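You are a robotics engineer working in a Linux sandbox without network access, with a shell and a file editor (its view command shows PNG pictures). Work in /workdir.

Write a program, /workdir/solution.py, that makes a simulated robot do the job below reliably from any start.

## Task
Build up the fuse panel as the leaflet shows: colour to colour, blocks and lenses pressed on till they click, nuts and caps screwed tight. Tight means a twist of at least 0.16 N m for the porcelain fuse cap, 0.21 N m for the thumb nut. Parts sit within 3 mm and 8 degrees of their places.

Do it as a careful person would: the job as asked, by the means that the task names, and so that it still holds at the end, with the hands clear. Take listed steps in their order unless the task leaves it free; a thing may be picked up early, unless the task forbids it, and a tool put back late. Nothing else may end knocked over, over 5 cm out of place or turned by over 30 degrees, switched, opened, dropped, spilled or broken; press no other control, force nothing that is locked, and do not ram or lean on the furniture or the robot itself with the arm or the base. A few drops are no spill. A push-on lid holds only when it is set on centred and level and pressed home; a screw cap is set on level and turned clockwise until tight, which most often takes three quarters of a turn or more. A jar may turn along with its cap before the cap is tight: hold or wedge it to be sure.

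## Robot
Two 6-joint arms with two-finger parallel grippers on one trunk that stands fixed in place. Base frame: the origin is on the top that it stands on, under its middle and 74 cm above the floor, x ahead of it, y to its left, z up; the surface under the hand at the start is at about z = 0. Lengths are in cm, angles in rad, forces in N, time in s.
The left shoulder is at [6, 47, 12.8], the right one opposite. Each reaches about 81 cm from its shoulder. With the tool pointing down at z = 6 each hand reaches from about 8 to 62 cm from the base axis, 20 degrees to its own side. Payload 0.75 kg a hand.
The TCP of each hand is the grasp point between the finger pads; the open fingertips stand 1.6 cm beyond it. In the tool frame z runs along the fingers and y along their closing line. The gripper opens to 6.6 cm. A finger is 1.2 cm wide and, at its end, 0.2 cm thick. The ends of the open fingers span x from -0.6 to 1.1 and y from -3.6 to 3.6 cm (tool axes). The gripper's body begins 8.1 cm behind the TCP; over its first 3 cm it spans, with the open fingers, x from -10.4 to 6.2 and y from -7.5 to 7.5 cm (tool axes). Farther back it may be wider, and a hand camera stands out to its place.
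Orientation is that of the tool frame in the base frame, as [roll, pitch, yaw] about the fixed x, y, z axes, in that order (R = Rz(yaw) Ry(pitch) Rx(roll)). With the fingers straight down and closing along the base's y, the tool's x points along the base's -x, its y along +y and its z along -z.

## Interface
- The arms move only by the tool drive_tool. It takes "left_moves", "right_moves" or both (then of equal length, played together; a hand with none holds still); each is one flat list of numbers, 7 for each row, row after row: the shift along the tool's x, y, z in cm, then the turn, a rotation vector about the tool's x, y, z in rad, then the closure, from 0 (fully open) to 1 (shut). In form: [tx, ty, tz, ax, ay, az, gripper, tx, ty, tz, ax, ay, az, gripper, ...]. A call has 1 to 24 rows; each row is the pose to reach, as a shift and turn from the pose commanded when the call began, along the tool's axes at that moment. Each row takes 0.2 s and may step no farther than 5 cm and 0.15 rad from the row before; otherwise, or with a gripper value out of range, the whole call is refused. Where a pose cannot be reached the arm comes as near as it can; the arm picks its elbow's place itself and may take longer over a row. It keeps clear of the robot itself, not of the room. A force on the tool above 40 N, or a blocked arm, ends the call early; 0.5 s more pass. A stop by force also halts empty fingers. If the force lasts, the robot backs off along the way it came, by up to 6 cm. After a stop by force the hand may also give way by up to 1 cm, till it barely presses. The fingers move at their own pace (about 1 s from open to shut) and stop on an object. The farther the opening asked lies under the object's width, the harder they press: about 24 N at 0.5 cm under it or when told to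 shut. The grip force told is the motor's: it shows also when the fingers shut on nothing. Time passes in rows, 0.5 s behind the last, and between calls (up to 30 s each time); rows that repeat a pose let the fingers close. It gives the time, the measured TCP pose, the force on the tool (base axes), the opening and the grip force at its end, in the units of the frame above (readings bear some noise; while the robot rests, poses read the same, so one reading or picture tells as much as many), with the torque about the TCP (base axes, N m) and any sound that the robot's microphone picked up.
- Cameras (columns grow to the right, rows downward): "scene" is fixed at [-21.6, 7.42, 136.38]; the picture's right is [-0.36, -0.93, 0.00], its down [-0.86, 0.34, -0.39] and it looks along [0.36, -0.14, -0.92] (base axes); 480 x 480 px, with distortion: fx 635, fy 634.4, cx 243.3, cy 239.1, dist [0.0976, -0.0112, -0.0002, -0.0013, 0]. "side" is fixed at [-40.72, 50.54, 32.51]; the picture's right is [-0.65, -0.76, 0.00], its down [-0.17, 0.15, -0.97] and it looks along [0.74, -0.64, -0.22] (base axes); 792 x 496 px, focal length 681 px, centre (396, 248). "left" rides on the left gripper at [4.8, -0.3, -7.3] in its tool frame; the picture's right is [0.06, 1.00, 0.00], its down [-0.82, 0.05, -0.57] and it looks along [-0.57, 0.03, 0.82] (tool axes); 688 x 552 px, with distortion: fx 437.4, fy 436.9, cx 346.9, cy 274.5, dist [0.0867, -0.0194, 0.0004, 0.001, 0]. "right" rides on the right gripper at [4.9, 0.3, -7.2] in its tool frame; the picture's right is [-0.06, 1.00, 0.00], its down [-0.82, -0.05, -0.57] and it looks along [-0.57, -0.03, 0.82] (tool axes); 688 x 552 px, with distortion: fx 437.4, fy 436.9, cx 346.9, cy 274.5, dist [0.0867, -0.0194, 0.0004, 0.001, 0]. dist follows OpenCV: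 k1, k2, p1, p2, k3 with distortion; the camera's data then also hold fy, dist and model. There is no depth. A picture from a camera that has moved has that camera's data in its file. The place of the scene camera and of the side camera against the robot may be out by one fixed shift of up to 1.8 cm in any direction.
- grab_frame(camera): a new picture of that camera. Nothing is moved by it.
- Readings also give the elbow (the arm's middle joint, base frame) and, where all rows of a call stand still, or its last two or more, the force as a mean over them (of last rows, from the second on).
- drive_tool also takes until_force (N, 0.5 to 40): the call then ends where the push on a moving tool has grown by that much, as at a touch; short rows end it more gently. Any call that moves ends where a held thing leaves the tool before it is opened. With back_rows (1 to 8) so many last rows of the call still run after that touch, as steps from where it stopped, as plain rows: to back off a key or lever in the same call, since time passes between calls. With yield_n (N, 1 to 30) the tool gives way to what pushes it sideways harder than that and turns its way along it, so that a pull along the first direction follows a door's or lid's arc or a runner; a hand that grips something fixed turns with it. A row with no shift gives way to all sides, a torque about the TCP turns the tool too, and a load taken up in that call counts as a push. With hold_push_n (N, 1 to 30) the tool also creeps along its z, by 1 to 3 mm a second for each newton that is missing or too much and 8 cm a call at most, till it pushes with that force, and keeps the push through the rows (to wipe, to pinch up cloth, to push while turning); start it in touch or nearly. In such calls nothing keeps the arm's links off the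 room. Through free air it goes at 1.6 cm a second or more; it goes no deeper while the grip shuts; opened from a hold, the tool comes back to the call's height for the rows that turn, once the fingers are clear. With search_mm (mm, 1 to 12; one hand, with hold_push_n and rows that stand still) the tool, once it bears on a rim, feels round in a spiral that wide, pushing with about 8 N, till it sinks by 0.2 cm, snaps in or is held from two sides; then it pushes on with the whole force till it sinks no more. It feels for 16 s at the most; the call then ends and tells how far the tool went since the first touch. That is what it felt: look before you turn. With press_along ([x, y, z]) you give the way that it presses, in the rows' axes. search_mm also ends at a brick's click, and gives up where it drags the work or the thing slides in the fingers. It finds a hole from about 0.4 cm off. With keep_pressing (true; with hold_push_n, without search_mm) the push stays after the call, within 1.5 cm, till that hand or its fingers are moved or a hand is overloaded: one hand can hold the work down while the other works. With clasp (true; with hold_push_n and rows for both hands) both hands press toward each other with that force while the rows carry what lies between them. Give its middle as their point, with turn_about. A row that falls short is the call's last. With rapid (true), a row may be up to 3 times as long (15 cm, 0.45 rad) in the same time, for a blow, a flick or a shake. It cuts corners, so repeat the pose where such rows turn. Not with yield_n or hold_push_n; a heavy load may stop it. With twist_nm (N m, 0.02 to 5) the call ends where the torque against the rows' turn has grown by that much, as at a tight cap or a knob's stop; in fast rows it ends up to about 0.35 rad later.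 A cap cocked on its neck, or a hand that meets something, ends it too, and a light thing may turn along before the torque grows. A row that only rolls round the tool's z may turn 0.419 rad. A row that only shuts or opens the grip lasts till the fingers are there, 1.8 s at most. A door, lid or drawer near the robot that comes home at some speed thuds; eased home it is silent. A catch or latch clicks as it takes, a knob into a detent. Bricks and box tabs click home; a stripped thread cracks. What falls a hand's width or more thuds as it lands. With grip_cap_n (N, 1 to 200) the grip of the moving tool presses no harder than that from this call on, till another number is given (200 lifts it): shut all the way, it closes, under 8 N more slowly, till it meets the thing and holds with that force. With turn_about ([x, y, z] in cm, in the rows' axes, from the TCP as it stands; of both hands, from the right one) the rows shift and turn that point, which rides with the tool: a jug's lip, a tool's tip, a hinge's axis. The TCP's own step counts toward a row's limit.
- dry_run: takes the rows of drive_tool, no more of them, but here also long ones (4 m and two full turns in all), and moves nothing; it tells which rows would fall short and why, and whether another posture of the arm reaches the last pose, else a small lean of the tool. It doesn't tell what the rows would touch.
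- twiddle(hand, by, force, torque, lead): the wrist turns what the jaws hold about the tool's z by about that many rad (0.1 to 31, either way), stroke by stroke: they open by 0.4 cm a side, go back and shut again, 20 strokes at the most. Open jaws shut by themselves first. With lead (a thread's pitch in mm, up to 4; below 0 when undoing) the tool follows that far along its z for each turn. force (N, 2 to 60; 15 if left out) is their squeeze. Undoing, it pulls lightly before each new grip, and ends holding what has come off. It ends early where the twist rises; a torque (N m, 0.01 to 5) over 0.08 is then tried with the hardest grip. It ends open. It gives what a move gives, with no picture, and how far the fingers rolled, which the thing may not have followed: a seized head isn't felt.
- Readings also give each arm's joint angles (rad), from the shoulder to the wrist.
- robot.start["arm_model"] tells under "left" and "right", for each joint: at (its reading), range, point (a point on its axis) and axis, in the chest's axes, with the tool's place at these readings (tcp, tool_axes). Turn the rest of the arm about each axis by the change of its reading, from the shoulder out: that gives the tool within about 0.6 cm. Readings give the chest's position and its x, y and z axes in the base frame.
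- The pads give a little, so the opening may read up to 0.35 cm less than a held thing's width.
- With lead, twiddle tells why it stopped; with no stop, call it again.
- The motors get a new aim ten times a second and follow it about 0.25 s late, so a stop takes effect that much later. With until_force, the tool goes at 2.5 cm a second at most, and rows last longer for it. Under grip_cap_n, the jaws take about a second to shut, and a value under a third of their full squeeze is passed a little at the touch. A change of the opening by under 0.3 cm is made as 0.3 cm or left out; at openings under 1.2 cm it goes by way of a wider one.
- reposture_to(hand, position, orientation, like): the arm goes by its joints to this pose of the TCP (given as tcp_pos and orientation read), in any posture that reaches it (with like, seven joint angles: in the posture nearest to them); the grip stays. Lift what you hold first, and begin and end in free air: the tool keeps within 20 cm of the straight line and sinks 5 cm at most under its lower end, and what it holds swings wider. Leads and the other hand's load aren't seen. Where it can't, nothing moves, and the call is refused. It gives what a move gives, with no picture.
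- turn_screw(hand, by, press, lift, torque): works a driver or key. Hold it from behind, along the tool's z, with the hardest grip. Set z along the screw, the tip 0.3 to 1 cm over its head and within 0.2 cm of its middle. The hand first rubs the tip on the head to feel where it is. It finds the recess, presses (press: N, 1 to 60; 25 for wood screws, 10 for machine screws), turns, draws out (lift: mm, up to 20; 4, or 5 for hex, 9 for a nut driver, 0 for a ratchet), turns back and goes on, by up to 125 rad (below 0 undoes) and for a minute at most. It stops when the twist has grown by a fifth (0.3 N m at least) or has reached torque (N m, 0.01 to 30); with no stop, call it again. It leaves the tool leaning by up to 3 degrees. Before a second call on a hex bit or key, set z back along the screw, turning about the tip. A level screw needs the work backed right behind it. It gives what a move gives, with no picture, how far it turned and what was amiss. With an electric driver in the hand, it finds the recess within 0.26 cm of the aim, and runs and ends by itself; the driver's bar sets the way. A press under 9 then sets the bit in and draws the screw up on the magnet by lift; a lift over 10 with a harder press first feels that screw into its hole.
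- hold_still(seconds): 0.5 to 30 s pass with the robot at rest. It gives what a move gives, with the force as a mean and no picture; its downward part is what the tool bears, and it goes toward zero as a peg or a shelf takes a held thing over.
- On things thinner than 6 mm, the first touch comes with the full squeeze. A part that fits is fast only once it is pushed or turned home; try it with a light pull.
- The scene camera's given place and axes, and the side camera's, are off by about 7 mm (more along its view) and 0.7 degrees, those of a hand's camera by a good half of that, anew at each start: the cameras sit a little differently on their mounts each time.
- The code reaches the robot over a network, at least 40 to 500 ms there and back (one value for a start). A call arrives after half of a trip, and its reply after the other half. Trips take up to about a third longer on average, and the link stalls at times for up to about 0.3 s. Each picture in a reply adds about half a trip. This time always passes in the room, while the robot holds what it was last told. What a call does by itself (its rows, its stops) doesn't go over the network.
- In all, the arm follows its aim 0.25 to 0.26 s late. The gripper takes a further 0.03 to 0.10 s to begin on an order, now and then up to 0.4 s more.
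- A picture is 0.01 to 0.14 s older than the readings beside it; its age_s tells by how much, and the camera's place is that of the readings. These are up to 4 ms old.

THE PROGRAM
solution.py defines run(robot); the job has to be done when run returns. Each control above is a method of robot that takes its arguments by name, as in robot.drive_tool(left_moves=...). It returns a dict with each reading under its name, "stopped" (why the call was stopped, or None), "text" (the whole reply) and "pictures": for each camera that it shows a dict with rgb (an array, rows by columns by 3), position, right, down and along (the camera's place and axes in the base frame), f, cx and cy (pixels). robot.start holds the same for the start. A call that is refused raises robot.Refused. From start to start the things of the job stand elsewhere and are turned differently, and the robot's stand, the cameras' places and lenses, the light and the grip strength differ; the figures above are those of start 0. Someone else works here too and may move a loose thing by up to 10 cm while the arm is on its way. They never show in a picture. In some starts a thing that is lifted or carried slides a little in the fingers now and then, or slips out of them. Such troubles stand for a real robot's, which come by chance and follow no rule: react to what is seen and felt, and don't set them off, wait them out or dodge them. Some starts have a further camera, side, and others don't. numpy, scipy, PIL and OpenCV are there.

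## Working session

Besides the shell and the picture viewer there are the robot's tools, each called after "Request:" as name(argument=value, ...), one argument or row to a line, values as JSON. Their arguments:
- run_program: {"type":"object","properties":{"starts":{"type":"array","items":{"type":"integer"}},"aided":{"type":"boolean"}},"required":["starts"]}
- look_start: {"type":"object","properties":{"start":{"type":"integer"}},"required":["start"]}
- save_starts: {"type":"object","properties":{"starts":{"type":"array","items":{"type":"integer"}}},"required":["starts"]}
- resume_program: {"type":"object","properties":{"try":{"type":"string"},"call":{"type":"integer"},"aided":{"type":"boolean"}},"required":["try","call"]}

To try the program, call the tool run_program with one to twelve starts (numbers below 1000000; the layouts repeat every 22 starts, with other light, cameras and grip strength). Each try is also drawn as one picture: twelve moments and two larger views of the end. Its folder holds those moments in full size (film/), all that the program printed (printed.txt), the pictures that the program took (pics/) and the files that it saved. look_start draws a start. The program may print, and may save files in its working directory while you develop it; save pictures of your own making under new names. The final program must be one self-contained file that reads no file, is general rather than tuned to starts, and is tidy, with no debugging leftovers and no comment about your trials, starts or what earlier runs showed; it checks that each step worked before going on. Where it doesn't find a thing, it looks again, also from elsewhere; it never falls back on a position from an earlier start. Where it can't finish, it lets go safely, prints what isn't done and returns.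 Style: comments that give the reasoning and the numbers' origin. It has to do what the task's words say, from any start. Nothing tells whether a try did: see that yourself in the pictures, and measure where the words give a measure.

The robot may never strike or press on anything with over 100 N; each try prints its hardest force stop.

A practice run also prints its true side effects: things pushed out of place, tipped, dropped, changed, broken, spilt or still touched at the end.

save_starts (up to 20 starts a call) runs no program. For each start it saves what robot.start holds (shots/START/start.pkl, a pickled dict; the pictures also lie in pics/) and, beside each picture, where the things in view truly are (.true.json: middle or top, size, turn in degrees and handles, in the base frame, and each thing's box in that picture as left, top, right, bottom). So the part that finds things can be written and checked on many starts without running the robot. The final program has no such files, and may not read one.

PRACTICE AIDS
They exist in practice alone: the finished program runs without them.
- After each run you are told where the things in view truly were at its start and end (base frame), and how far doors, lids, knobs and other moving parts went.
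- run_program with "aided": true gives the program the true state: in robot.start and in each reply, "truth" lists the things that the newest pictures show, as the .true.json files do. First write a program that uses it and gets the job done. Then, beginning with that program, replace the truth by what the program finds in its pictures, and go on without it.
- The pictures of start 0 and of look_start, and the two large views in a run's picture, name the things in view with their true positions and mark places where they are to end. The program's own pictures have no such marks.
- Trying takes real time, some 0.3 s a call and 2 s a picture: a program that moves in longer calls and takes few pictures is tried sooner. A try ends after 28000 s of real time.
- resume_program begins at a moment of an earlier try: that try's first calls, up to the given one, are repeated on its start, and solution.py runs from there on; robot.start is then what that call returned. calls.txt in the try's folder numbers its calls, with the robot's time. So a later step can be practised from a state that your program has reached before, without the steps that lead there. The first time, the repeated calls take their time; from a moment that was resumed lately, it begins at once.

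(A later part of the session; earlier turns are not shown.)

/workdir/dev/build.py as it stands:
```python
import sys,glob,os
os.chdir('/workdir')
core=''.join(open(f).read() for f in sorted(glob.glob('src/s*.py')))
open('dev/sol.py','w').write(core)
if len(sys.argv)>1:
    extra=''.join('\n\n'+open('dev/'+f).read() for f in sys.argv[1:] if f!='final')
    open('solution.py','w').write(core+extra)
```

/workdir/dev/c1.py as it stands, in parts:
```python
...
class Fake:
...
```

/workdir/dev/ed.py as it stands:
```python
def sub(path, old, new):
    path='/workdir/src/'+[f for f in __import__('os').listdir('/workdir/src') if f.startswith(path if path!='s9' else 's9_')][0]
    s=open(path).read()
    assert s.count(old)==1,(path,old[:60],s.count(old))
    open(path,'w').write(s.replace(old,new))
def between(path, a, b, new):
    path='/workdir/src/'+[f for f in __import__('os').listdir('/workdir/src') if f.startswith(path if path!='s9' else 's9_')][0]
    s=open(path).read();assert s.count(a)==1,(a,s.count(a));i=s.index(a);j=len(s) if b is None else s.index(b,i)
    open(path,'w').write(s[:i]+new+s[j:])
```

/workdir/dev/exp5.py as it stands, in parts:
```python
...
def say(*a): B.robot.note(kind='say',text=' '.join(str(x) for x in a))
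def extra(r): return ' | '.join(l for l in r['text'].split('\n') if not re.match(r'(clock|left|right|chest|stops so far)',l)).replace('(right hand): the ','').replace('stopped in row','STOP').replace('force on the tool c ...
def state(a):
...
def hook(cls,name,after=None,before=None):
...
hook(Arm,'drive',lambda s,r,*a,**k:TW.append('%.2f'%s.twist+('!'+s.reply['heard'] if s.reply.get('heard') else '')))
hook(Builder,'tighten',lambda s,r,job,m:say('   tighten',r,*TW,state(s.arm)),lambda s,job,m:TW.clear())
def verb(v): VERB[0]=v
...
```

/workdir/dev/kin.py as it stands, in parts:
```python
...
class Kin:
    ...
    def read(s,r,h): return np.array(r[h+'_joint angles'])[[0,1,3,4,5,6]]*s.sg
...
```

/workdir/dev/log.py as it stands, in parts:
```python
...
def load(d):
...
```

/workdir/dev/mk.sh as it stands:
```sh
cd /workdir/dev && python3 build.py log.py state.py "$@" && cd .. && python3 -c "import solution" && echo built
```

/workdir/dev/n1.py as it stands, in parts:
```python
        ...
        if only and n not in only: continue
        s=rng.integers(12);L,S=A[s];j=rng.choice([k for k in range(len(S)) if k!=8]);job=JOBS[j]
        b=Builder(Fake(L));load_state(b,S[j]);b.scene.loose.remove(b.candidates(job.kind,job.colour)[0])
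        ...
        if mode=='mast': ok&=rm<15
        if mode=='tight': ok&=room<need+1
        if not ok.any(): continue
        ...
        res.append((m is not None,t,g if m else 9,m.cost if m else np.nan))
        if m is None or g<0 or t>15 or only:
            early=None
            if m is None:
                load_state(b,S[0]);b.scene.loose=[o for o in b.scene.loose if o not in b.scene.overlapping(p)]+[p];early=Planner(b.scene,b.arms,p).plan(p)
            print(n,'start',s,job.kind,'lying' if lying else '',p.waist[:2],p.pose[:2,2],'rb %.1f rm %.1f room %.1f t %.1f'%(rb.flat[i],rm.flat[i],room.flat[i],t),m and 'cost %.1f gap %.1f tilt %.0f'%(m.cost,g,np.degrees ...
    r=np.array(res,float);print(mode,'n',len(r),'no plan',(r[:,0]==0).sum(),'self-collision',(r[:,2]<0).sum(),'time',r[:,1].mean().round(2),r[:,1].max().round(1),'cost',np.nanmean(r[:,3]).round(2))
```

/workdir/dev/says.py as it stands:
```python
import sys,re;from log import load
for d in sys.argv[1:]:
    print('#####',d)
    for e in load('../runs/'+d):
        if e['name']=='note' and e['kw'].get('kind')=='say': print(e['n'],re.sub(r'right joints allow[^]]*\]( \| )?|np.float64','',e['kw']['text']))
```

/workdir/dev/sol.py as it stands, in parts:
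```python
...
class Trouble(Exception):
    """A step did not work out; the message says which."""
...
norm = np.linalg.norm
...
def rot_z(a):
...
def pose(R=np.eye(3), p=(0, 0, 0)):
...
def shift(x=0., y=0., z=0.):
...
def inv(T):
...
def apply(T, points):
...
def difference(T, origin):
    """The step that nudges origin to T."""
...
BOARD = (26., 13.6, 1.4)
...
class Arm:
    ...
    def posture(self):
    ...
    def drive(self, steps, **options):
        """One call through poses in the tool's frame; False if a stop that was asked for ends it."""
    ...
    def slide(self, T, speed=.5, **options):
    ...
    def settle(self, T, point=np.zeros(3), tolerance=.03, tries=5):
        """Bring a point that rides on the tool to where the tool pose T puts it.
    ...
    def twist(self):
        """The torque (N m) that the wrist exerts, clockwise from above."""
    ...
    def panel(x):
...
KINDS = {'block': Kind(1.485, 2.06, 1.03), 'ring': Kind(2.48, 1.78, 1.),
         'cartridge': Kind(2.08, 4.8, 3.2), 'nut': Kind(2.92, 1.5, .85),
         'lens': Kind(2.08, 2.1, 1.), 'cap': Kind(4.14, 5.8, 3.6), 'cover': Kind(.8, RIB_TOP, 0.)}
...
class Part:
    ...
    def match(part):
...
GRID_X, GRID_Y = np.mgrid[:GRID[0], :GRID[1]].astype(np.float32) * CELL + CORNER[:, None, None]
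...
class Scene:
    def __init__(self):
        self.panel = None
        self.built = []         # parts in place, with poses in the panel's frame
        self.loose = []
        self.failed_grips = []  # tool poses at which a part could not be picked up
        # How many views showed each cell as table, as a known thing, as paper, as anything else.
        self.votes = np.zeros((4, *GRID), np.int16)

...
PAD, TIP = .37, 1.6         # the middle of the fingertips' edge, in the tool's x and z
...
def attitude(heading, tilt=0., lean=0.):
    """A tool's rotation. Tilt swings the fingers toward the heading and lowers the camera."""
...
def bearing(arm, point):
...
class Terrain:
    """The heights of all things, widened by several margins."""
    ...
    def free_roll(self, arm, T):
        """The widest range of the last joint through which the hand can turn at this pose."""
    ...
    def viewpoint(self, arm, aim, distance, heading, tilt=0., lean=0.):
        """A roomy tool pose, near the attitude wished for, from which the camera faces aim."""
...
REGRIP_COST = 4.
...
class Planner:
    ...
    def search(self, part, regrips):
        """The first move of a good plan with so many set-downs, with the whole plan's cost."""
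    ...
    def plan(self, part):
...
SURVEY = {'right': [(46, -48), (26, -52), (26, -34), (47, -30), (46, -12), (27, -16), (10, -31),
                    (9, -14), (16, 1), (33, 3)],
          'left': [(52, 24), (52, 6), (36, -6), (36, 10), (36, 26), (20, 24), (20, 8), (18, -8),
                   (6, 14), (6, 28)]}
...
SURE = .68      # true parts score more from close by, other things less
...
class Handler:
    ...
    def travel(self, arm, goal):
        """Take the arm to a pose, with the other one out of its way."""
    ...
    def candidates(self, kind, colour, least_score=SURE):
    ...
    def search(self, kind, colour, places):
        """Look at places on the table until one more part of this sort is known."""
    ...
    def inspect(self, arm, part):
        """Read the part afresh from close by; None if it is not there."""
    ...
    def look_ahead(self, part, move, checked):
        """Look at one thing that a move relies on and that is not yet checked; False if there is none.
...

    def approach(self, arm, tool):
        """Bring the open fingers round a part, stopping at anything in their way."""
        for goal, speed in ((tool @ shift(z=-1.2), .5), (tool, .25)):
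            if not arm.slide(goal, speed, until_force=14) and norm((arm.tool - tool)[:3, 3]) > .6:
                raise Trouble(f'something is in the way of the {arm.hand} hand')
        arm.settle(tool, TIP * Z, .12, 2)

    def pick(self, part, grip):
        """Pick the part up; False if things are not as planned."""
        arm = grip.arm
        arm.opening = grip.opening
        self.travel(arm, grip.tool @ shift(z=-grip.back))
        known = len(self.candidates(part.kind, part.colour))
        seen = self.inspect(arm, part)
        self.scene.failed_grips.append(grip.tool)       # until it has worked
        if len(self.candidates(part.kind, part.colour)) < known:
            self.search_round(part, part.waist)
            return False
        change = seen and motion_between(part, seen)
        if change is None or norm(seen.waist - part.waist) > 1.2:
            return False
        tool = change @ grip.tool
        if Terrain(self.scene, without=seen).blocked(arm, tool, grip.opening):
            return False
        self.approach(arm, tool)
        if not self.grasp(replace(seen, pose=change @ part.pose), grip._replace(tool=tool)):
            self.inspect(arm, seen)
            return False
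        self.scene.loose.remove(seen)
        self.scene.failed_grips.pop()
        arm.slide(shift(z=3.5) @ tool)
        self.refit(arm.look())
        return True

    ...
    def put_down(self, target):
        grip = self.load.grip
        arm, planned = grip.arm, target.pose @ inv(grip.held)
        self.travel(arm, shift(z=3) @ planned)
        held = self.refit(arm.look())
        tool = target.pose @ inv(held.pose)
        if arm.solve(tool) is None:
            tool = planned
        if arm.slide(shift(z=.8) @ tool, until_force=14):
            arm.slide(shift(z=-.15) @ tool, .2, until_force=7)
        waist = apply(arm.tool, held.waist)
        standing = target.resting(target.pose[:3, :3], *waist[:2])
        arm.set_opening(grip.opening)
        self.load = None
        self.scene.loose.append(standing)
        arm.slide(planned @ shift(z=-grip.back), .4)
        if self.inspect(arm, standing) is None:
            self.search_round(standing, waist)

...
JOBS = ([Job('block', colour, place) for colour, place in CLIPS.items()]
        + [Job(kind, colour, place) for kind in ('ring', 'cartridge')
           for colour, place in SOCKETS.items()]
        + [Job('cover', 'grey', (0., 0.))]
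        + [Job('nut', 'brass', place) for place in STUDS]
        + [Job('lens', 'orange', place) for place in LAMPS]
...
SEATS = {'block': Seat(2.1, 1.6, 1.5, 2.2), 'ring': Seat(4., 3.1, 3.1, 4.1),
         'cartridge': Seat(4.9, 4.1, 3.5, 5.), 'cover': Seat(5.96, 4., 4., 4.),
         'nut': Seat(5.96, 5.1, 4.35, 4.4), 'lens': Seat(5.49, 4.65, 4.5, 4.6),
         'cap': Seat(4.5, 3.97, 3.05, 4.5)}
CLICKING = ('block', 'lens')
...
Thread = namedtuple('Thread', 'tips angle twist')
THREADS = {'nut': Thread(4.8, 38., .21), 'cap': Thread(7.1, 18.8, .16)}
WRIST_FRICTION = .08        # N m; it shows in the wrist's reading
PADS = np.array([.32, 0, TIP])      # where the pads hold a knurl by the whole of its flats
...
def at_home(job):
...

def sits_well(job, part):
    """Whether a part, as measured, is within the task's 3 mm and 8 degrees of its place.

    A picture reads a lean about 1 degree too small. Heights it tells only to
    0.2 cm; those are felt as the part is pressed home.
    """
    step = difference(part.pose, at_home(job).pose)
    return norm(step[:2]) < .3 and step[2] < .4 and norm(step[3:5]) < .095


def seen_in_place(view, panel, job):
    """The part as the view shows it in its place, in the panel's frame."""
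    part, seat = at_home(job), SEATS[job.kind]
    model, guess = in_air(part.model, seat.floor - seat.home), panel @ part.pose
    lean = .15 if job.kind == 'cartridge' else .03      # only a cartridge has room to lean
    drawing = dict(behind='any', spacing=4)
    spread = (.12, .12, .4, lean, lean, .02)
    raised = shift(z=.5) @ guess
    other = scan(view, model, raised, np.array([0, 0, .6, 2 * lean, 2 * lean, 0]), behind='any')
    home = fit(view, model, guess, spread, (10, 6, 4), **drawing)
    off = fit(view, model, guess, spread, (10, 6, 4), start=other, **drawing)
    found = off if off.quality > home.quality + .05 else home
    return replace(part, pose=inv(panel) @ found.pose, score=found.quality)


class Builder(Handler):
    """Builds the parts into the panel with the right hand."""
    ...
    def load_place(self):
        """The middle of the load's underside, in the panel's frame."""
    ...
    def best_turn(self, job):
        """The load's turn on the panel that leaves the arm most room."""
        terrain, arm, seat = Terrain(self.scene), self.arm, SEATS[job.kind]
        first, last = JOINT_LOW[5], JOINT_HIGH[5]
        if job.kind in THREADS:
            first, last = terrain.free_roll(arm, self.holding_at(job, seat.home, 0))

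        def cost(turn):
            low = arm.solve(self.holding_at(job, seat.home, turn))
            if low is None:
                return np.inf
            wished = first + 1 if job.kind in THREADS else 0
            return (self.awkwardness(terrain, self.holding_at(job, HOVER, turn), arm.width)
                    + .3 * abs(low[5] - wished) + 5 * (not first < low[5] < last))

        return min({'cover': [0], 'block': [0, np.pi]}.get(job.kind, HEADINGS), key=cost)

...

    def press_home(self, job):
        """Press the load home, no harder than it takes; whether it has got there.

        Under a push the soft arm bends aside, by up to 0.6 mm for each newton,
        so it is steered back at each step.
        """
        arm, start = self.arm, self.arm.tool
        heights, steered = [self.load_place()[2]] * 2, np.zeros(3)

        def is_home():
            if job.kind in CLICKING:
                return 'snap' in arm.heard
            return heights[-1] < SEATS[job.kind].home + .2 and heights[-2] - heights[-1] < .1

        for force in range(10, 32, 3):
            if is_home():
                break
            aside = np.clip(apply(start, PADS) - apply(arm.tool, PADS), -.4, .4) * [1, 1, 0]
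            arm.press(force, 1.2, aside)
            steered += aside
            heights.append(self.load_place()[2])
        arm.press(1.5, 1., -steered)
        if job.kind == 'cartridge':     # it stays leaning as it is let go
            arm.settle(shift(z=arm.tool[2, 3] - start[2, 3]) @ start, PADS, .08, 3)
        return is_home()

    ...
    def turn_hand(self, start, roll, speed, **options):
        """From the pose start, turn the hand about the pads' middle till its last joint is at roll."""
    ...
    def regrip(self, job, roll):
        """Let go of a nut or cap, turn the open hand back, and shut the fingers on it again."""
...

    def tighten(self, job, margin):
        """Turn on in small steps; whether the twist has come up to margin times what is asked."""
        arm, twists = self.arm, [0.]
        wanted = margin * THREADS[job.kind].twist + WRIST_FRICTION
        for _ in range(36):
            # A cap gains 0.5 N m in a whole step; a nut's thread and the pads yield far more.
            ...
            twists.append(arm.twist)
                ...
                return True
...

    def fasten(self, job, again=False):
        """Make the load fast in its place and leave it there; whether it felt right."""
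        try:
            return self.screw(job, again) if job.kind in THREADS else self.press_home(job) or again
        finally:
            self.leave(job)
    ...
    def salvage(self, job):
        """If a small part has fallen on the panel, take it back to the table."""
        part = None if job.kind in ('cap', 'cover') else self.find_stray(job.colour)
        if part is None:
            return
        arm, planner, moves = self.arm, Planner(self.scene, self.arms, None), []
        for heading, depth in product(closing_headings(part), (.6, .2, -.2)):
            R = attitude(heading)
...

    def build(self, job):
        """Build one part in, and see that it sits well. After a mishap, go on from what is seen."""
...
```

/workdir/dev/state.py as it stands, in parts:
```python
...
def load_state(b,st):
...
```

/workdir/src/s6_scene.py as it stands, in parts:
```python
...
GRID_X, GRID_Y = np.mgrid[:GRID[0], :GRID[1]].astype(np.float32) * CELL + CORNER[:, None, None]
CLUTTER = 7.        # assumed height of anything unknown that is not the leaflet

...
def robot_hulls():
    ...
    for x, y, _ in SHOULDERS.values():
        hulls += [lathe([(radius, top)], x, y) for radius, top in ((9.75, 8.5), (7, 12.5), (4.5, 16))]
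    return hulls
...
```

```bash
cd /workdir/dev; python3 n4.py cap ../runs/012_start*; python3 says.py 012_start11 012_start4 012_start5 012_start6 012_start2| grep "tighten" | cut -c1-220 | head -24
```

```text
0 cap .06/.09 .04/.03 .06/.99 -0.03/.09S [T n2 max0.34 last0.31]
0 cap .02/.09 .07/.09 .13/.99 -0.10/.06S [T n2 max0.52 last0.52]
0 cap <a part slipped out of the left h> .04/.99 .03/.09 .03/.09 -0.31/.99S [T n3 max0.64 last0.64]
1 cap .04/.98 .06/.08 .09/.10 -0.14/.00S [T n4 max0.35 last0.35]
1 cap .11/.98 .08/.08 .06/.10 -0.23/.98S [T n3 max0.71 last0.71]
1 cap .07/.00 .10/.00 .06/.08 -0.14/.10S [T n3 max0.53 last0.49]
10 cap .11/.98 .08/.06 .03/.10 -0.14/.10S [T n3 max0.41 last0.41]
10 cap .02/.10 .05/.98 .04/.06 -0.35/.10S [T n3 max0.66 last0.66]
10 cap .06/.98 .04/.06 .07/.10 -0.24/.02S [T n5 max0.38 last0.38]
11 cap .05/.01 .04/.08 .02/.10 -0.12/.98S [T n2 max0.32 last0.31]
11 cap .01/.98 .08/.03 .07/.08 -0.35/.98S [T n3 max0.57 last0.52]
11 cap .02/.08 .08/.08 .01/.98 -0.04/.01S [T n3 max0.34 last0.34]
2 cap .02/.08 .07/.11 .02/.00 -0.08/.00S [T n2 max0.38 last0.35]
2 cap .03/.98 .03/.06 .07/.08 -0.34/.08S [T n3 max0.36 last0.31]
2 cap .05/.08 .05/.08 -0.01/.03 -0.33/.98S [T n3 max0.32 last0.32]
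3 cap .00/.08 .06/.98 .11/.98 -0.27/.06S [T n4 max0.36 last0.36]
3 cap .07/.03 .07/.08 .13/.10 -0.37/.98S [T n3 max0.39 last0.37]
3 cap .06/.98 .10/.01 .07/.08 -0.34/.10S [T n3 max0.33 last0.33]
5 cap .06/.07 .07/.10 .00/.07 -0.10/.98S [T n3 max0.37 last0.37]
5 cap .06/.00 .08/.01 .14/.09 -0.39/.98S [T n3 max0.62 last0.62]
5 cap .06/.00 .05/.00 .04/.07 -0.34/.98S [T n3 max0.52 last0.52]
6 cap .01/.98 .08/.03 .02/.08 -0.33/.06S [T n7 max0.36 last0.36]
6 cap .06/.98 .02/.06 .07/.10 .05/.98S [T n2 max0.56 last0.56]
6 cap .08/.10 .02/.08 .06/.01 -0.22/.03S [T n3 max0.64 last0.64]
7 cap .07/.10 .08/.03 .11/.98 -0.12/.05S [T n3 max0.34 last0.34]
7 cap .06/.98 .09/.07 .08/.10 -0.25/.98S [F n1 max0.14 last0.14] -0.12/.09S [T n2 max0.48 last0.48]
7 cap .07/.03 .01/.10 .01/.07 -0.05/.98S [T n2 max0.61 last0.61]
8 cap .05/.08 .07/.08 .05/.99 -0.12/.99S [T n2 max0.35 last0.34]
8 cap .02/.05 .09/.96 .10/.02 -0.37/.08S [T n3 max0.35 last0.33]
8 cap .07/.11 .06/.08 .04/.99 -0.11/.02S [T n2 max0.40 last0.36]
9 cap .06/.00 .03/.06 .10/.10 -0.02/.00S [T n2 max0.37 last0.33]
9 cap .07/.06 .09/.97 .10/.03 -0.09/.10S [T n2 max0.38 last0.35]
9 cap <no white cap is to be had ['run'> <no white cap is to be had ['run'> <no white cap is to be had ['run'> <no white cap is to be had ['run'> <no white cap is to be had ['run'> <no white cap is to be had ['run'> <no white cap is to be had ['run'>
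662    tighten True 0.17 0.25 0.28 0.31 0.35 0.38 0.37 0.35 0.35 0.29 0.27 0.27 0.21 0.20 0.08 0.17 0.15 0.11 0.05 0.04 -0.06 -0.13 -0.12 -0.02 0.15 0.21 0.41 0.43 tips [-10.71  -4.52   4.58] tilt 0.4 q6 -2.068 F [-0.3, 
768    tighten True 0.45 0.42 tips [10.56 -4.56  4.59] tilt 0.4 q6 -1.784 F [-0.1, -1.1, 1.5] tw 0.418 w 2.69/33 
942    tighten True 0.32 0.31 tips [-6.86  2.9   7.  ] tilt 0.4 q6 -0.478 F [-0.6, -1.7, -0.1] tw 0.311 w 3.98/30 
1026    tighten True 0.11 0.57 0.52 tips [-0.39  3.37  6.86] tilt 0.2 q6 0.356 F [0.3, -1.2, 0.5] tw 0.521 w 3.98/29 
1127    tighten True 0.19 0.31 0.34 tips [6.27 3.07 6.78] tilt 0.3 q6 0.110 F [1.3, 0.5, 1.0] tw 0.341 w 4.01/32 
520    tighten True 0.19 0.19 0.20 0.11 0.13 0.08 0.06 0.01 -0.06 -0.07 0.08 0.10 0.35 0.54 tips [-11.13  -4.     4.69] tilt 0.7 q6 1.662 F [3.9, 3.1, 1.0] tw 0.536 w 2.70/33 
625    tighten True 0.36 0.45 tips [10.43 -4.27  4.65] tilt 0.3 q6 1.353 F [1.1, 0.8, 2.9] tw 0.448 w 2.79/32 
631    tighten True 0.03 -0.02 -0.13 0.10 0.26 0.31 0.35 0.41 0.40 tips [-10.73  -4.     4.61] tilt 0.4 q6 1.538 F [1.4, 2.3, 1.7] tw 0.398 w 2.68/33 
737    tighten True 0.22 0.37 0.41 tips [10.75 -4.38  4.53] tilt 0.6 q6 -1.216 F [0.9, 1.3, 0.9] tw 0.411 w 2.68/33 
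908    tighten True 0.07 0.34 0.37 tips [-6.6   3.14  6.87] tilt 0.3 q6 -0.408 F [-0.3, -1.7, -0.3] tw 0.374 w 3.98/33 
1012    tighten True -0.09 0.50 0.62 tips [-0.16  3.52  6.79] tilt 0.8 q6 0.391 F [0.3, -1.0, 0.2] tw 0.623 w 3.98/29 
1115    tighten True 0.10 0.51 0.52 tips [6.4  3.54 6.7 ] tilt 1.2 q6 0.291 F [0.3, -1.6, 0.4] tw 0.524 w 3.98/28 
599    tighten False 0.14 0.15 0.18 0.24 0.24 0.27 0.27 0.25 0.30 0.28 0.28 0.32 0.28 0.13 0.24 0.33 0.17 0.10 0.16 0.11 0.29 0.08 0.11 0.13 0.15 0.12 0.20 0.17 0.23 0.34 0.15 0.13 0.17 0.12 0.15 0.14 tips [-10.74  -3.95
611    tighten True 0.23 0.30 0.36 0.40 tips [-10.79  -4.59   4.56] tilt 0.2 q6 -2.044 F [-0.4, -5.1, 0.0] tw 0.404 w 2.86/32 
774    tighten True 0.30 0.35 0.42 0.40 tips [10.41 -4.42  4.6 ] tilt 0.1 q6 -1.079 F [-0.8, -3.5, -0.3] tw 0.405 w 2.69/32 
956    tighten True 0.13 0.25 0.23 0.13 0.28 0.36 0.36 tips [-6.88  3.06  6.91] tilt 0.2 q6 -0.330 F [1.3, 1.5, 0.1] tw 0.361 w 4.01/29 
1058    tighten True 0.37 0.56 tips [-0.35  3.39  6.78] tilt 0.8 q6 0.195 F [0.8, -1.3, -0.7] tw 0.562 w 3.98/29 
1170    tighten True 0.19 0.40 0.64 tips [6.16 3.28 6.85] tilt 0.5 q6 0.051 F [0.8, -0.6, 0.6] tw 0.637 w 4.03/32 
591    tighten True 0.31 0.36 0.38 0.42 tips [-10.65  -3.89   4.58] tilt 0.5 q6 1.414 F [0.0, 1.0, -0.1] tw 0.419 w 2.81/33 
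701    tighten True 0.21 0.18 0.25 0.30 0.30 0.34 0.40 0.40 tips [10.62 -4.49  4.63] tilt 0.5 q6 -2.080 F [0.4, -2.1, 1.2] tw 0.400 w 2.68/33 
857    tighten True 0.38 0.35 tips [-6.78  3.21  6.85] tilt 0.1 q6 -0.305 F [0.5, -1.9, 0.4] tw 0.346 w 4.00/33 
947    tighten True 0.15 0.36 0.31 tips [-0.35  3.38  6.78] tilt 0.2 q6 0.059 F [0.6, -0.1, 0.8] tw 0.307 w 4.08/33 
1031    tighten True 0.28 0.31 0.32 tips [6.27 3.28 6.73] tilt 0.5 q6 0.119 F [1.0, -0.8, 1.2] tw 0.323 w 3.98/33 
```

```bash
cd /workdir/dev; cat > e41.py <<'E'
from ed import *
between('s8','    def approach(self, arm, tool):','    def pick(self','''    def approach(self, arm, tool):
        """Bring the open fingers round a part, stopping at anything in their way."""
        for goal, speed in ((tool @ shift(z=-1.2), .5), (tool, .25)):
            if not arm.slide(goal, speed, until_force=14) and norm((arm.tool - tool)[:3, 3]) > .6:
                raise Trouble(f'something is in the way of the {arm.hand} hand')
        arm.settle(tool, TIP * Z, .12, 2)
        if norm(apply(arm.tool, TIP * Z) - apply(tool, TIP * Z)) > .6:
            raise Trouble(f'the robot itself is in the way of the {arm.hand} hand')

''')
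sub('s8','''        self.travel(arm, grip.tool @ shift(z=-grip.back))
        known = len(self.candidates(part.kind, part.colour))
        seen = self.inspect(arm, part)
        self.scene.failed_grips.append(grip.tool)       # until it has worked
''','''        self.scene.failed_grips.append(grip.tool)       # until it has worked
        self.travel(arm, grip.tool @ shift(z=-grip.back))
        known = len(self.candidates(part.kind, part.colour))
        seen = self.inspect(arm, part)
''')
sub('s8','''        self.travel(arm, shift(z=3) @ planned)
''','''        self.scene.failed_grips.append(planned)         # until it has worked
        self.travel(arm, shift(z=3) @ planned)
        self.scene.failed_grips.pop()
''')
sub('s6',"# tool poses at which a part could not be picked up","# tool poses at which a part could not be picked up or set down")
between('s9','def sits_well','def seen_in_place','''def sits_well(job, part):
    """Whether a part, as measured, is within the task's 3 mm and 8 degrees of its place.

    A picture reads a lean about 1 degree too small, and a block or a cartridge,
    whose foot is hidden, about 0.13 cm too high.
    """
    step = difference(part.pose, at_home(job).pose)
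    too_high = step[2] - .13 * (job.kind in ('block', 'cartridge'))
    return norm(step[:2]) < .3 and too_high < .27 and norm(step[3:5]) < .095


''')
between('s9','    def press_home(self, job):','            if is_home():','''    def press_home(self, job, again):
        """Press the load home, no harder than it takes; whether it has got there.

        Under a push the soft arm bends aside, by up to 0.6 mm for each newton,
        so it is steered back at each step.
        """
        arm, start, seat = self.arm, self.arm.tool, SEATS[job.kind]
        heights, steered = [self.load_place()[2]] * 2, np.zeros(3)
        # The load's height is known to 0.2 cm, a ring's only to 0.4. What goes in
        # freely is therefore pressed hard only once a picture has shown it too high.
        slack = .5 if seat.rest == seat.home and not again else .2

        def is_home():
            if job.kind in CLICKING:
                return 'snap' in arm.heard
            sinking = heights[-2] - heights[-1] > .1
            return heights[-1] < seat.home + (-.2 if sinking else slack)

        for force in (*range(10, 30, 3), 30):       # 30 N is the most that can be asked for
''')
sub('s9',"""            return self.screw(job, again) if job.kind in THREADS else self.press_home(job) or again
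""","""            if job.kind in THREADS:
                return self.screw(job, again)
            return self.press_home(job, again) or again     # what is home does not click again
""")
between('s9','    def tighten(self','    def fasten','''    def tighten(self, job, wanted):
        """Turn on in small steps till the wrist reads the twist wanted; the most that it kept up."""
        arm, twists, most = self.arm, [0.], 0.
        for step in range(36):
            # A cap gains 0.5 N m in a whole step; a nut's thread and the pads yield far more.
            angle = .008 if job.kind == 'cap' and twists[-1] > .15 else .025
            arm.drive([shift(*PADS) @ pose(rot_z(angle)) @ shift(*-PADS)] * 2)
            twists.append(arm.twist)
            # Once the knurl is squeezed out to the pads' edge, a sideways push passes for twist.
            aside = apply(inv(self.scene.panel) @ arm.tool, PADS)[:2] - job.place
            if norm(aside) > .42 or arm.width < KINDS[job.kind].width - .32:
                break
            most = max(most, min(np.mean(twists[-2:]), min(twists[-2:]) + .03))
            runs_freely = step > 10 and max(twists[-10:]) < .2
            if most > wanted or runs_freely:
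                break
        return most

    def screw(self, job, again):
        """Run the nut or cap in the fingers down its thread, stroke by stroke, and tighten it."""
        arm, thread = self.arm, THREADS[job.kind]
        first, last = Terrain(self.scene).free_roll(arm, arm.tool)
        if again and self.load_place()[2] > SEATS[job.kind].home + .3:
            with suppress(Slipped):     # in case it sits cocked
                self.turn_hand(arm.tool, first, .5, hold_push_n=3)
        wanted, enough = (margin * thread.twist + WRIST_FRICTION for margin in (1.5, 1.25))
        turned = 0.
        while turned < thread.angle + 25:
            begin = arm.posture[5]
            # A stop takes effect late, so the hand goes slowly where the thread may end.
            gently = again or turned + last - begin > thread.angle - 2
            # The report of a slip also comes when the pads ride over the knurl's corners.
            with suppress(Slipped):
                if self.turn_hand(arm.tool, last, .3 if gently else .85, hold_push_n=3,
                                  twist_nm=.8 * thread.twist) is False:
                    if arm.posture[5] > last - 1:
                        turned += arm.posture[5] - begin
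                        self.regrip(job, max(first, last - 1.5))
                        begin = arm.posture[5]
                    most = self.tighten(job, wanted)
                    if most > wanted:
                        return True
                    if most > enough:       # a weak grip may not pass on the whole margin
                        wanted = max(wanted - .02, enough)
            turned += max(arm.posture[5] - begin, 1)
            self.regrip(job, first)
        raise Trouble(f'the {job.kind} does not get tight')

''')
sub('s9',"'nut': Thread(4.8,","'nut': Thread(4.9,")
sub('s9','''    def build(self, job):''','''    def make_room(self):
        """Move parts out of narrow places that the panel would close as it grows."""
        for index, job in enumerate(JOBS):
            later = copy(self.scene)
            later.built = [at_home(earlier) for earlier in JOBS[:index]]
            for part in self.candidates(job.kind, job.colour):
                if norm(part.waist - self.scene.panel[:3, 3]) > 25 or part.kind == 'cover':
                    continue
                planner = Planner(self.scene, self.arms, part)
                now, then = planner.plan(part), Planner(later, self.arms, part).plan(part)
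                if now is None or then is not None and then.cost < now.cost + REGRIP_COST + 2:
                    continue
                move, checked = now if now.target else planner.search(part, 1), []
                while move and self.look_ahead(part, move, checked):
                    move = Planner(self.scene, self.arms, part).search(part, 2 - part.upright)
                if move and part in self.scene.loose and self.pick(part, move.grip):
                    self.put_down(move.target)

    def build(self, job):''')
E
PYTHONPATH=. python3 e41.py; python3 build.py; grep -n "make_room" -r ../src
```

```text
../src/s9_building.py:399:    def make_room(self):
```

```bash
cd /workdir/dev; python3 - <<'E'
s=open('n1.py').read()
s=s.replace("        if mode=='tight'","        P=apply(inv(b.scene.panel),np.stack([GRID_X,GRID_Y,0*GRID_X],-1));gp=norm(np.maximum(abs(P[...,:2])-[13,6.8],0),axis=-1);gr=np.minimum(rb-9.75,rm-5)\n        if mode=='gap': ok&=gp+gr<15\n        if mode=='tight'")
s=s.replace("'early',early","'gaps %.1f+%.1f'%(gp.flat[i],gr.flat[i]),'early',early")
s=s.replace("if m is None or g<0 or t>15 or only:","if m is None or g<0 or t>15 or only or m.cost>(7.5,12.5)[int(lying)]:").replace("            if m is None:\n","            if m is None or m.cost>7:\n").replace("[k for k in range(len(S)) if k!=8]","[k for k in range(len(S)) if k!=8 and (k>8 or mode!='gap')]")
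open('n1.py','w').write(s)
E
(python3 n1.py 3 250 gap > /tmp/o1 &  python3 n1.py 4 200 tight > /tmp/o2; wait); cat /tmp/o1 /tmp/o2
```

```text
1 start 11 lens  [ 17.5 -35.5] [0. 0.] rb 16.3 rm 39.6 room 8.4 t 0.1 cost 2.0 gap -0.2 tilt 0 gaps 8.5+6.5 early None
8 start 1 lens  [ 11.5 -35.5] [0. 0.] rb 12.7 rm 37.3 room 10.9 t 0.3 cost 6.6 gap -0.7 tilt 24 gaps 10.9+3.0 early None
29 start 10 block lying [52.25  8.75] [-0.54  0.84] rb 72.4 rm 53.0 room 4.8 t 5.6 cost 17.0 gap 53.5 tilt 12 gaps 21.6+48.0 early 19.1
35 start 6 lens  [43.5  11.25] [0. 0.] rb 69.3 rm 44.9 room 3.8 t 0.3 cost 7.7 gap 51.8 tilt 12 gaps 16.2+39.9 early 8.0
47 start 6 block lying [20.25 21.  ] [0.44 0.9 ] rb 69.5 rm 29.2 room 5.0 t 1.9 cost 13.3 gap 53.3 tilt 0 gaps 18.7+24.2 early 13.3
77 start 0 nut  [ 13.   -32.25] [0. 0.] rb 16.3 rm 34.8 room 4.0 t 0.0 cost 2.1 gap -0.1 tilt 0 gaps 10.1+6.6 early None
106 start 5 cartridge  [ 17.5 -53.5] [0. 0.] rb 13.2 rm 56.3 room 4.3 t 0.3 cost 7.8 gap 0.2 tilt 12 gaps 25.7+3.5 early 7.8
127 start 4 lens  [48.75  2.75] [0. 0.] rb 65.6 rm 48.8 room 3.8 t 1.4 cost 11.4 gap 45.3 tilt 12 gaps 27.9+43.8 early 15.7
135 start 10 cap lying [ 50.  -30.5] [ 0.78 -0.62] rb 47.0 rm 58.6 room 5.8 t 5.8 cost 13.7 gap 26.4 tilt 12 gaps 14.6+37.2 early 9.1Traceback (most recent call last):
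  File "/workdir/dev/n1.py", line 32, in <module>
    b=Builder(Fake(L));load_state(b,S[j]);b.scene.loose.remove(b.candidates(job.kind,job.colour)[0])
                                                               ~~~~~~~~~~~~~~~~~~~~~~~~~~~~~~~~~^^^
IndexError: list index out of range
Traceback (most recent call last):
  File "/workdir/dev/n1.py", line 32, in <module>
    b=Builder(Fake(L));load_state(b,S[j]);b.scene.loose.remove(b.candidates(job.kind,job.colour)[0])
                                                               ~~~~~~~~~~~~~~~~~~~~~~~~~~~~~~~~~^^^
IndexError: list index out of range
```

```bash
cd /workdir/dev; sed -i 's/;b.scene.loose.remove(b.candidates(job.kind,job.colour)\[0\])/;b.scene.loose=[o for o in b.scene.loose if o not in b.candidates(job.kind,job.colour)[:1]]/; s/(7.5,12.5)/(9,15)/' n1.py; (timeout 560 python3 n1.py 3 400 gap > /tmp/o1 &  timeout 560 python3 n1.py 5 400 tight > /tmp/o2; wait); cat /tmp/o1 /tmp/o2
```

```text
1 start 11 lens  [ 17.5 -35.5] [0. 0.] rb 16.3 rm 39.6 room 8.4 t 0.0 cost 2.0 gap -0.2 tilt 0 gaps 8.5+6.5 early None
8 start 1 lens  [ 11.5 -35.5] [0. 0.] rb 12.7 rm 37.3 room 10.9 t 0.3 cost 6.6 gap -0.7 tilt 24 gaps 10.9+3.0 early None
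58 start 1 cap lying [  2.5 -33. ] [0.4  0.92] rb 14.4 rm 33.1 room 9.3 t 1.0 cost 25.6 gap -0.2 tilt 48 gaps 10.2+4.7 early 9.8
70 start 1 cap lying [ 11.   -33.75] [-0.92 -0.39] rb 14.2 rm 35.5 room 9.3 t 0.1 None gaps 9.2+4.4 early 19.1
100 start 1 cap lying [  9.75 -32.25] [0.79 0.62] rb 15.2 rm 33.7 room 8.1 t 0.4 cost 11.1 gap -0.1 tilt 24 gaps 8.0+5.5 early 9.1
118 start 1 lens  [ 13.   -36.75] [0. 0.] rb 12.4 rm 39.0 room 11.9 t 0.2 cost 5.8 gap -0.2 tilt 24 gaps 11.8+2.7 early None
154 start 1 nut  [  7. -33.] [0. 0.] rb 14.0 rm 33.7 room 9.4 t 0.2 cost 7.6 gap -0.5 tilt 24 gaps 9.3+4.3 early 4.9
164 start 9 lens  [ 16.5  -34.75] [0. 0.] rb 16.1 rm 38.5 room 3.8 t 0.0 cost 3.2 gap -0.1 tilt 0 gaps 3.9+6.4 early None
167 start 4 nut  [ 19.25 -37.75] [0. 0.] rb 16.2 rm 42.4 room 8.2 t 0.0 cost 2.1 gap -0.2 tilt 0 gaps 8.2+6.4 early None
193 start 1 lens  [ 14.5 -33.5] [0. 0.] rb 16.0 rm 36.5 room 8.3 t 0.0 cost 2.0 gap -0.4 tilt 0 gaps 8.2+6.2 early None
284 start 9 cap lying [ 17. -37.] [1.  0.1] rb 14.9 rm 40.7 room 6.0 t 0.1 None gaps 6.0+5.1 early 4.8
298 start 3 lens  [ 14.5 -33.5] [0. 0.] rb 16.0 rm 36.5 room 8.0 t 0.0 cost 2.0 gap -0.4 tilt 0 gaps 8.1+6.2 early None
309 start 3 cap lying [  6.75 -32.25] [-0.92 -0.39] rb 14.8 rm 32.9 room 7.4 t 0.8 cost 12.2 gap -0.5 tilt 0 gaps 7.3+5.0 early 16.4
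342 start 2 lens  [ 16.75 -41.  ] [0. 0.] rb 12.3 rm 44.3 room 4.8 t 0.2 None gaps 4.8+2.6 early 6.6
gap n 364 no plan 3 self-collision 11 time 0.33 2.7 cost 4.94
65 start 5 lens  [ 17.25 -53.75] [0. 0.] rb 13.1 rm 56.5 room 4.0 t 2.3 cost 14.6 gap -0.2 tilt 36 gaps 26.1+3.4 early 14.7
113 start 8 lens  [49.   3.5] [0. 0.] rb 66.3 rm 49.1 room 3.5 t 0.3 cost 9.4 gap 47.4 tilt 12 gaps 16.4+44.1 early 11.8
152 start 9 cap lying [ 18.5 -37.5] [-0.04 -1.  ] rb 15.7 rm 41.8 room 6.3 t 0.4 cost 11.9 gap -0.0 tilt 12 gaps 6.3+6.0 early 11.6
209 start 5 lens  [ 16.5  -53.75] [0. 0.] rb 12.5 rm 56.2 room 4.0 t 2.6 cost 14.7 gap -0.2 tilt 12 gaps 26.2+2.7 early 14.8
228 start 11 block lying [ 44.5 -32. ] [ 0.3  -0.95] rb 41.3 rm 54.8 room 4.4 t 21.7 cost 14.5 gap 25.3 tilt 0 gaps 11.4+31.6 early 9.4
231 start 10 ring lying [ 21.   -53.25] [0. 1.] rb 16.2 rm 57.2 room 4.8 t 1.3 cost 15.0 gap 1.7 tilt 12 gaps 23.3+6.5 early 14.6
329 start 8 nut  [ 18.75 -54.25] [0. 0.] rb 14.7 rm 57.4 room 4.0 t 1.2 cost 12.5 gap -0.1 tilt 36 gaps 25.3+4.9 early 12.6
333 start 4 lens  [48.5  6. ] [0. 0.] rb 67.9 rm 48.9 room 3.5 t 0.3 cost 9.1 gap 47.4 tilt 12 gaps 30.0+43.9 early 9.5
376 start 8 block lying [ 19.5 -41. ] [0.91 0.4 ] rb 14.8 rm 45.4 room 4.5 t 0.0 None gaps 12.1+5.0 early None
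377 start 1 lens  [ 18.5  -54.25] [0. 0.] rb 14.5 rm 57.3 room 3.5 t 2.4 cost 14.2 gap 0.1 tilt 12 gaps 27.8+4.7 early 14.2
tight n 400 no plan 1 self-collision 4 time 0.46 21.7 cost 4.95
```

```bash
cd /workdir/dev; cat > e42.py <<'E'
from ed import *
between('s9','    def make_room(self):','    def build(self, job):','''    def make_room(self):
        """Move a part from between the panel and the arm's base, before the cover narrows that gap."""
        def gap(part):
            beyond = abs(apply(inv(self.scene.panel), part.waist)[:2]) - np.array(BOARD[:2]) / 2
            return norm(np.maximum(beyond, 0)) + norm((part.waist - self.arm.shoulder)[:2]) - BASE_RADIUS

        checked = []
        for _ in range(5):
            part = next((part for part in self.scene.loose if part.kind in ('nut', 'lens')
                         and part.score > SURE and gap(part) < 10), None)
            move = part and Planner(self.scene, self.arms, part).search(part, 2 - part.upright)
            if move is None:
                return
            if not self.look_ahead(part, move, checked) and self.pick(part, move.grip):
                self.put_down(move.target)

''')
sub('s9','''                part = None
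                if attempt:
                    lost''','''                part = None
                if attempt == 0:
                    self.make_room()
                else:
                    lost''')
sub('s6',"for radius, top in ((9.75, 8.5), (7, 12.5), (4.5, 16))]","\n                  for radius, top in ((BASE_RADIUS, 8.5), (7, 12.5), (4.5, 16))]")
sub('s6',"x, y) \n","x, y)\n")
sub('s6',"CLUTTER = 7. ","BASE_RADIUS = 9.75\nCLUTTER = 7. ")
E
PYTHONPATH=. python3 e42.py; python3 - <<'E'
s=open('/workdir/dev/exp5.py').read()
s=s.replace("lambda s,r,job,m:say('   tighten',r,*TW","lambda s,r,job,m:say('   tighten',r>m,'%.2f'%r,*TW")
s=s.replace("""if not re.match(r'(clock|left|right|chest|stops so far)',l))""","""if 'out of reach' in l or not re.match(r'(clock|left|right|chest|stops so far)',l))""")
s+="""
hook(Arm,'drive',lambda s,r,*a,**k:'out of reach' in s.reply['text'] and say('  GUARD',s.hand,s.read[:3,3],s.joints,re.search(r'out of reach.*?(\\(.*\\))',s.reply['text'])[1]))
hook(Handler,'pick',lambda s,r,part,grip:say(' picked',part,r))
"""
open('/workdir/dev/exp5.py','w').write(s)
E
sh mk.sh exp5.py; sed -n 20,36p ../src/s6_scene.py
```

```text
built


def morph(mask, operation, radius):
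    return cv2.morphologyEx(mask.astype(np.uint8), operation, round_kernel(radius)) > 0


def robot_hulls():
    """The trunk's foot, its mast, which leans backward, and the arms' bases and shoulders.

    They are as wide as the robot's own guard against meeting itself takes them.
    """
    hulls = [lathe([(5., 6.)]), lathe([(3.4, 11.)])]
    hulls += [lathe([(2.3, 19 + 2.2 * back)], -back) for back in range(0, 20, 2)]
    for x, y, _ in SHOULDERS.values():
        hulls += [lathe([(radius, top)], x, y)
                  for radius, top in ((BASE_RADIUS, 8.5), (7, 12.5), (4.5, 16))]
    return hulls
```

```bash
cd /workdir/dev; cat > n5.py <<'E'
from n1 import *
A=pickle.load(open('/tmp/states012.pkl','rb'))
for s in (0,1,4,9):
    L,S=A[s];b=Builder(Fake(L));load_state(b,S[0]);empty=Scene()
    out=[]
    for h,arm in b.arms.items():
        T=Terrain(empty)
        out+=[(h,aim,t) for i,aim in enumerate(SURVEY[h]) for t in (.5,-.9) if T.viewpoint(arm,np.r_[aim,0.],34,bearing(arm,np.r_[aim,0.])+t*(-1)**i) is None]
    print(s,out)
    load_state(b,S[14]);T=Terrain(b.scene)
    for job in JOBS[9:11]+JOBS[14:]:
        R=attitude(0);p=apply(b.scene.panel,[*job.place,THREADS[job.kind].tips]);print('  ',job.kind,p[:2],np.round(T.free_roll(b.arm,pose(R,p-R@PADS)),1),end='')
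    print()
E
python3 n5.py
```

```text
0 []
   nut [25.51 -3.51] [-2.8  2.9]   nut [ 24.35 -25.07] [-2.8  2.9]   cap [32.46 -8.19] [-2.8  2.9]   cap [ 32.11 -14.68] [-2.8  2.9]   cap [ 31.76 -21.17] [-2.8  2.9]
1 []
   nut [ 26.23 -16.24] [-2.8  2.8]   nut [  5.08 -11.89] [0.1 2.8]   cap [ 20.56 -22.42] [-2.8  2.8]   cap [ 14.2  -21.11] [-2.8  2.8]   cap [  7.83 -19.8 ] [-2.8  2.8]
4 []Traceback (most recent call last):
  File "/workdir/dev/n5.py", line 10, in <module>
    load_state(b,S[14]);T=Terrain(b.scene)
                 ~^^^^
IndexError: list index out of range
```

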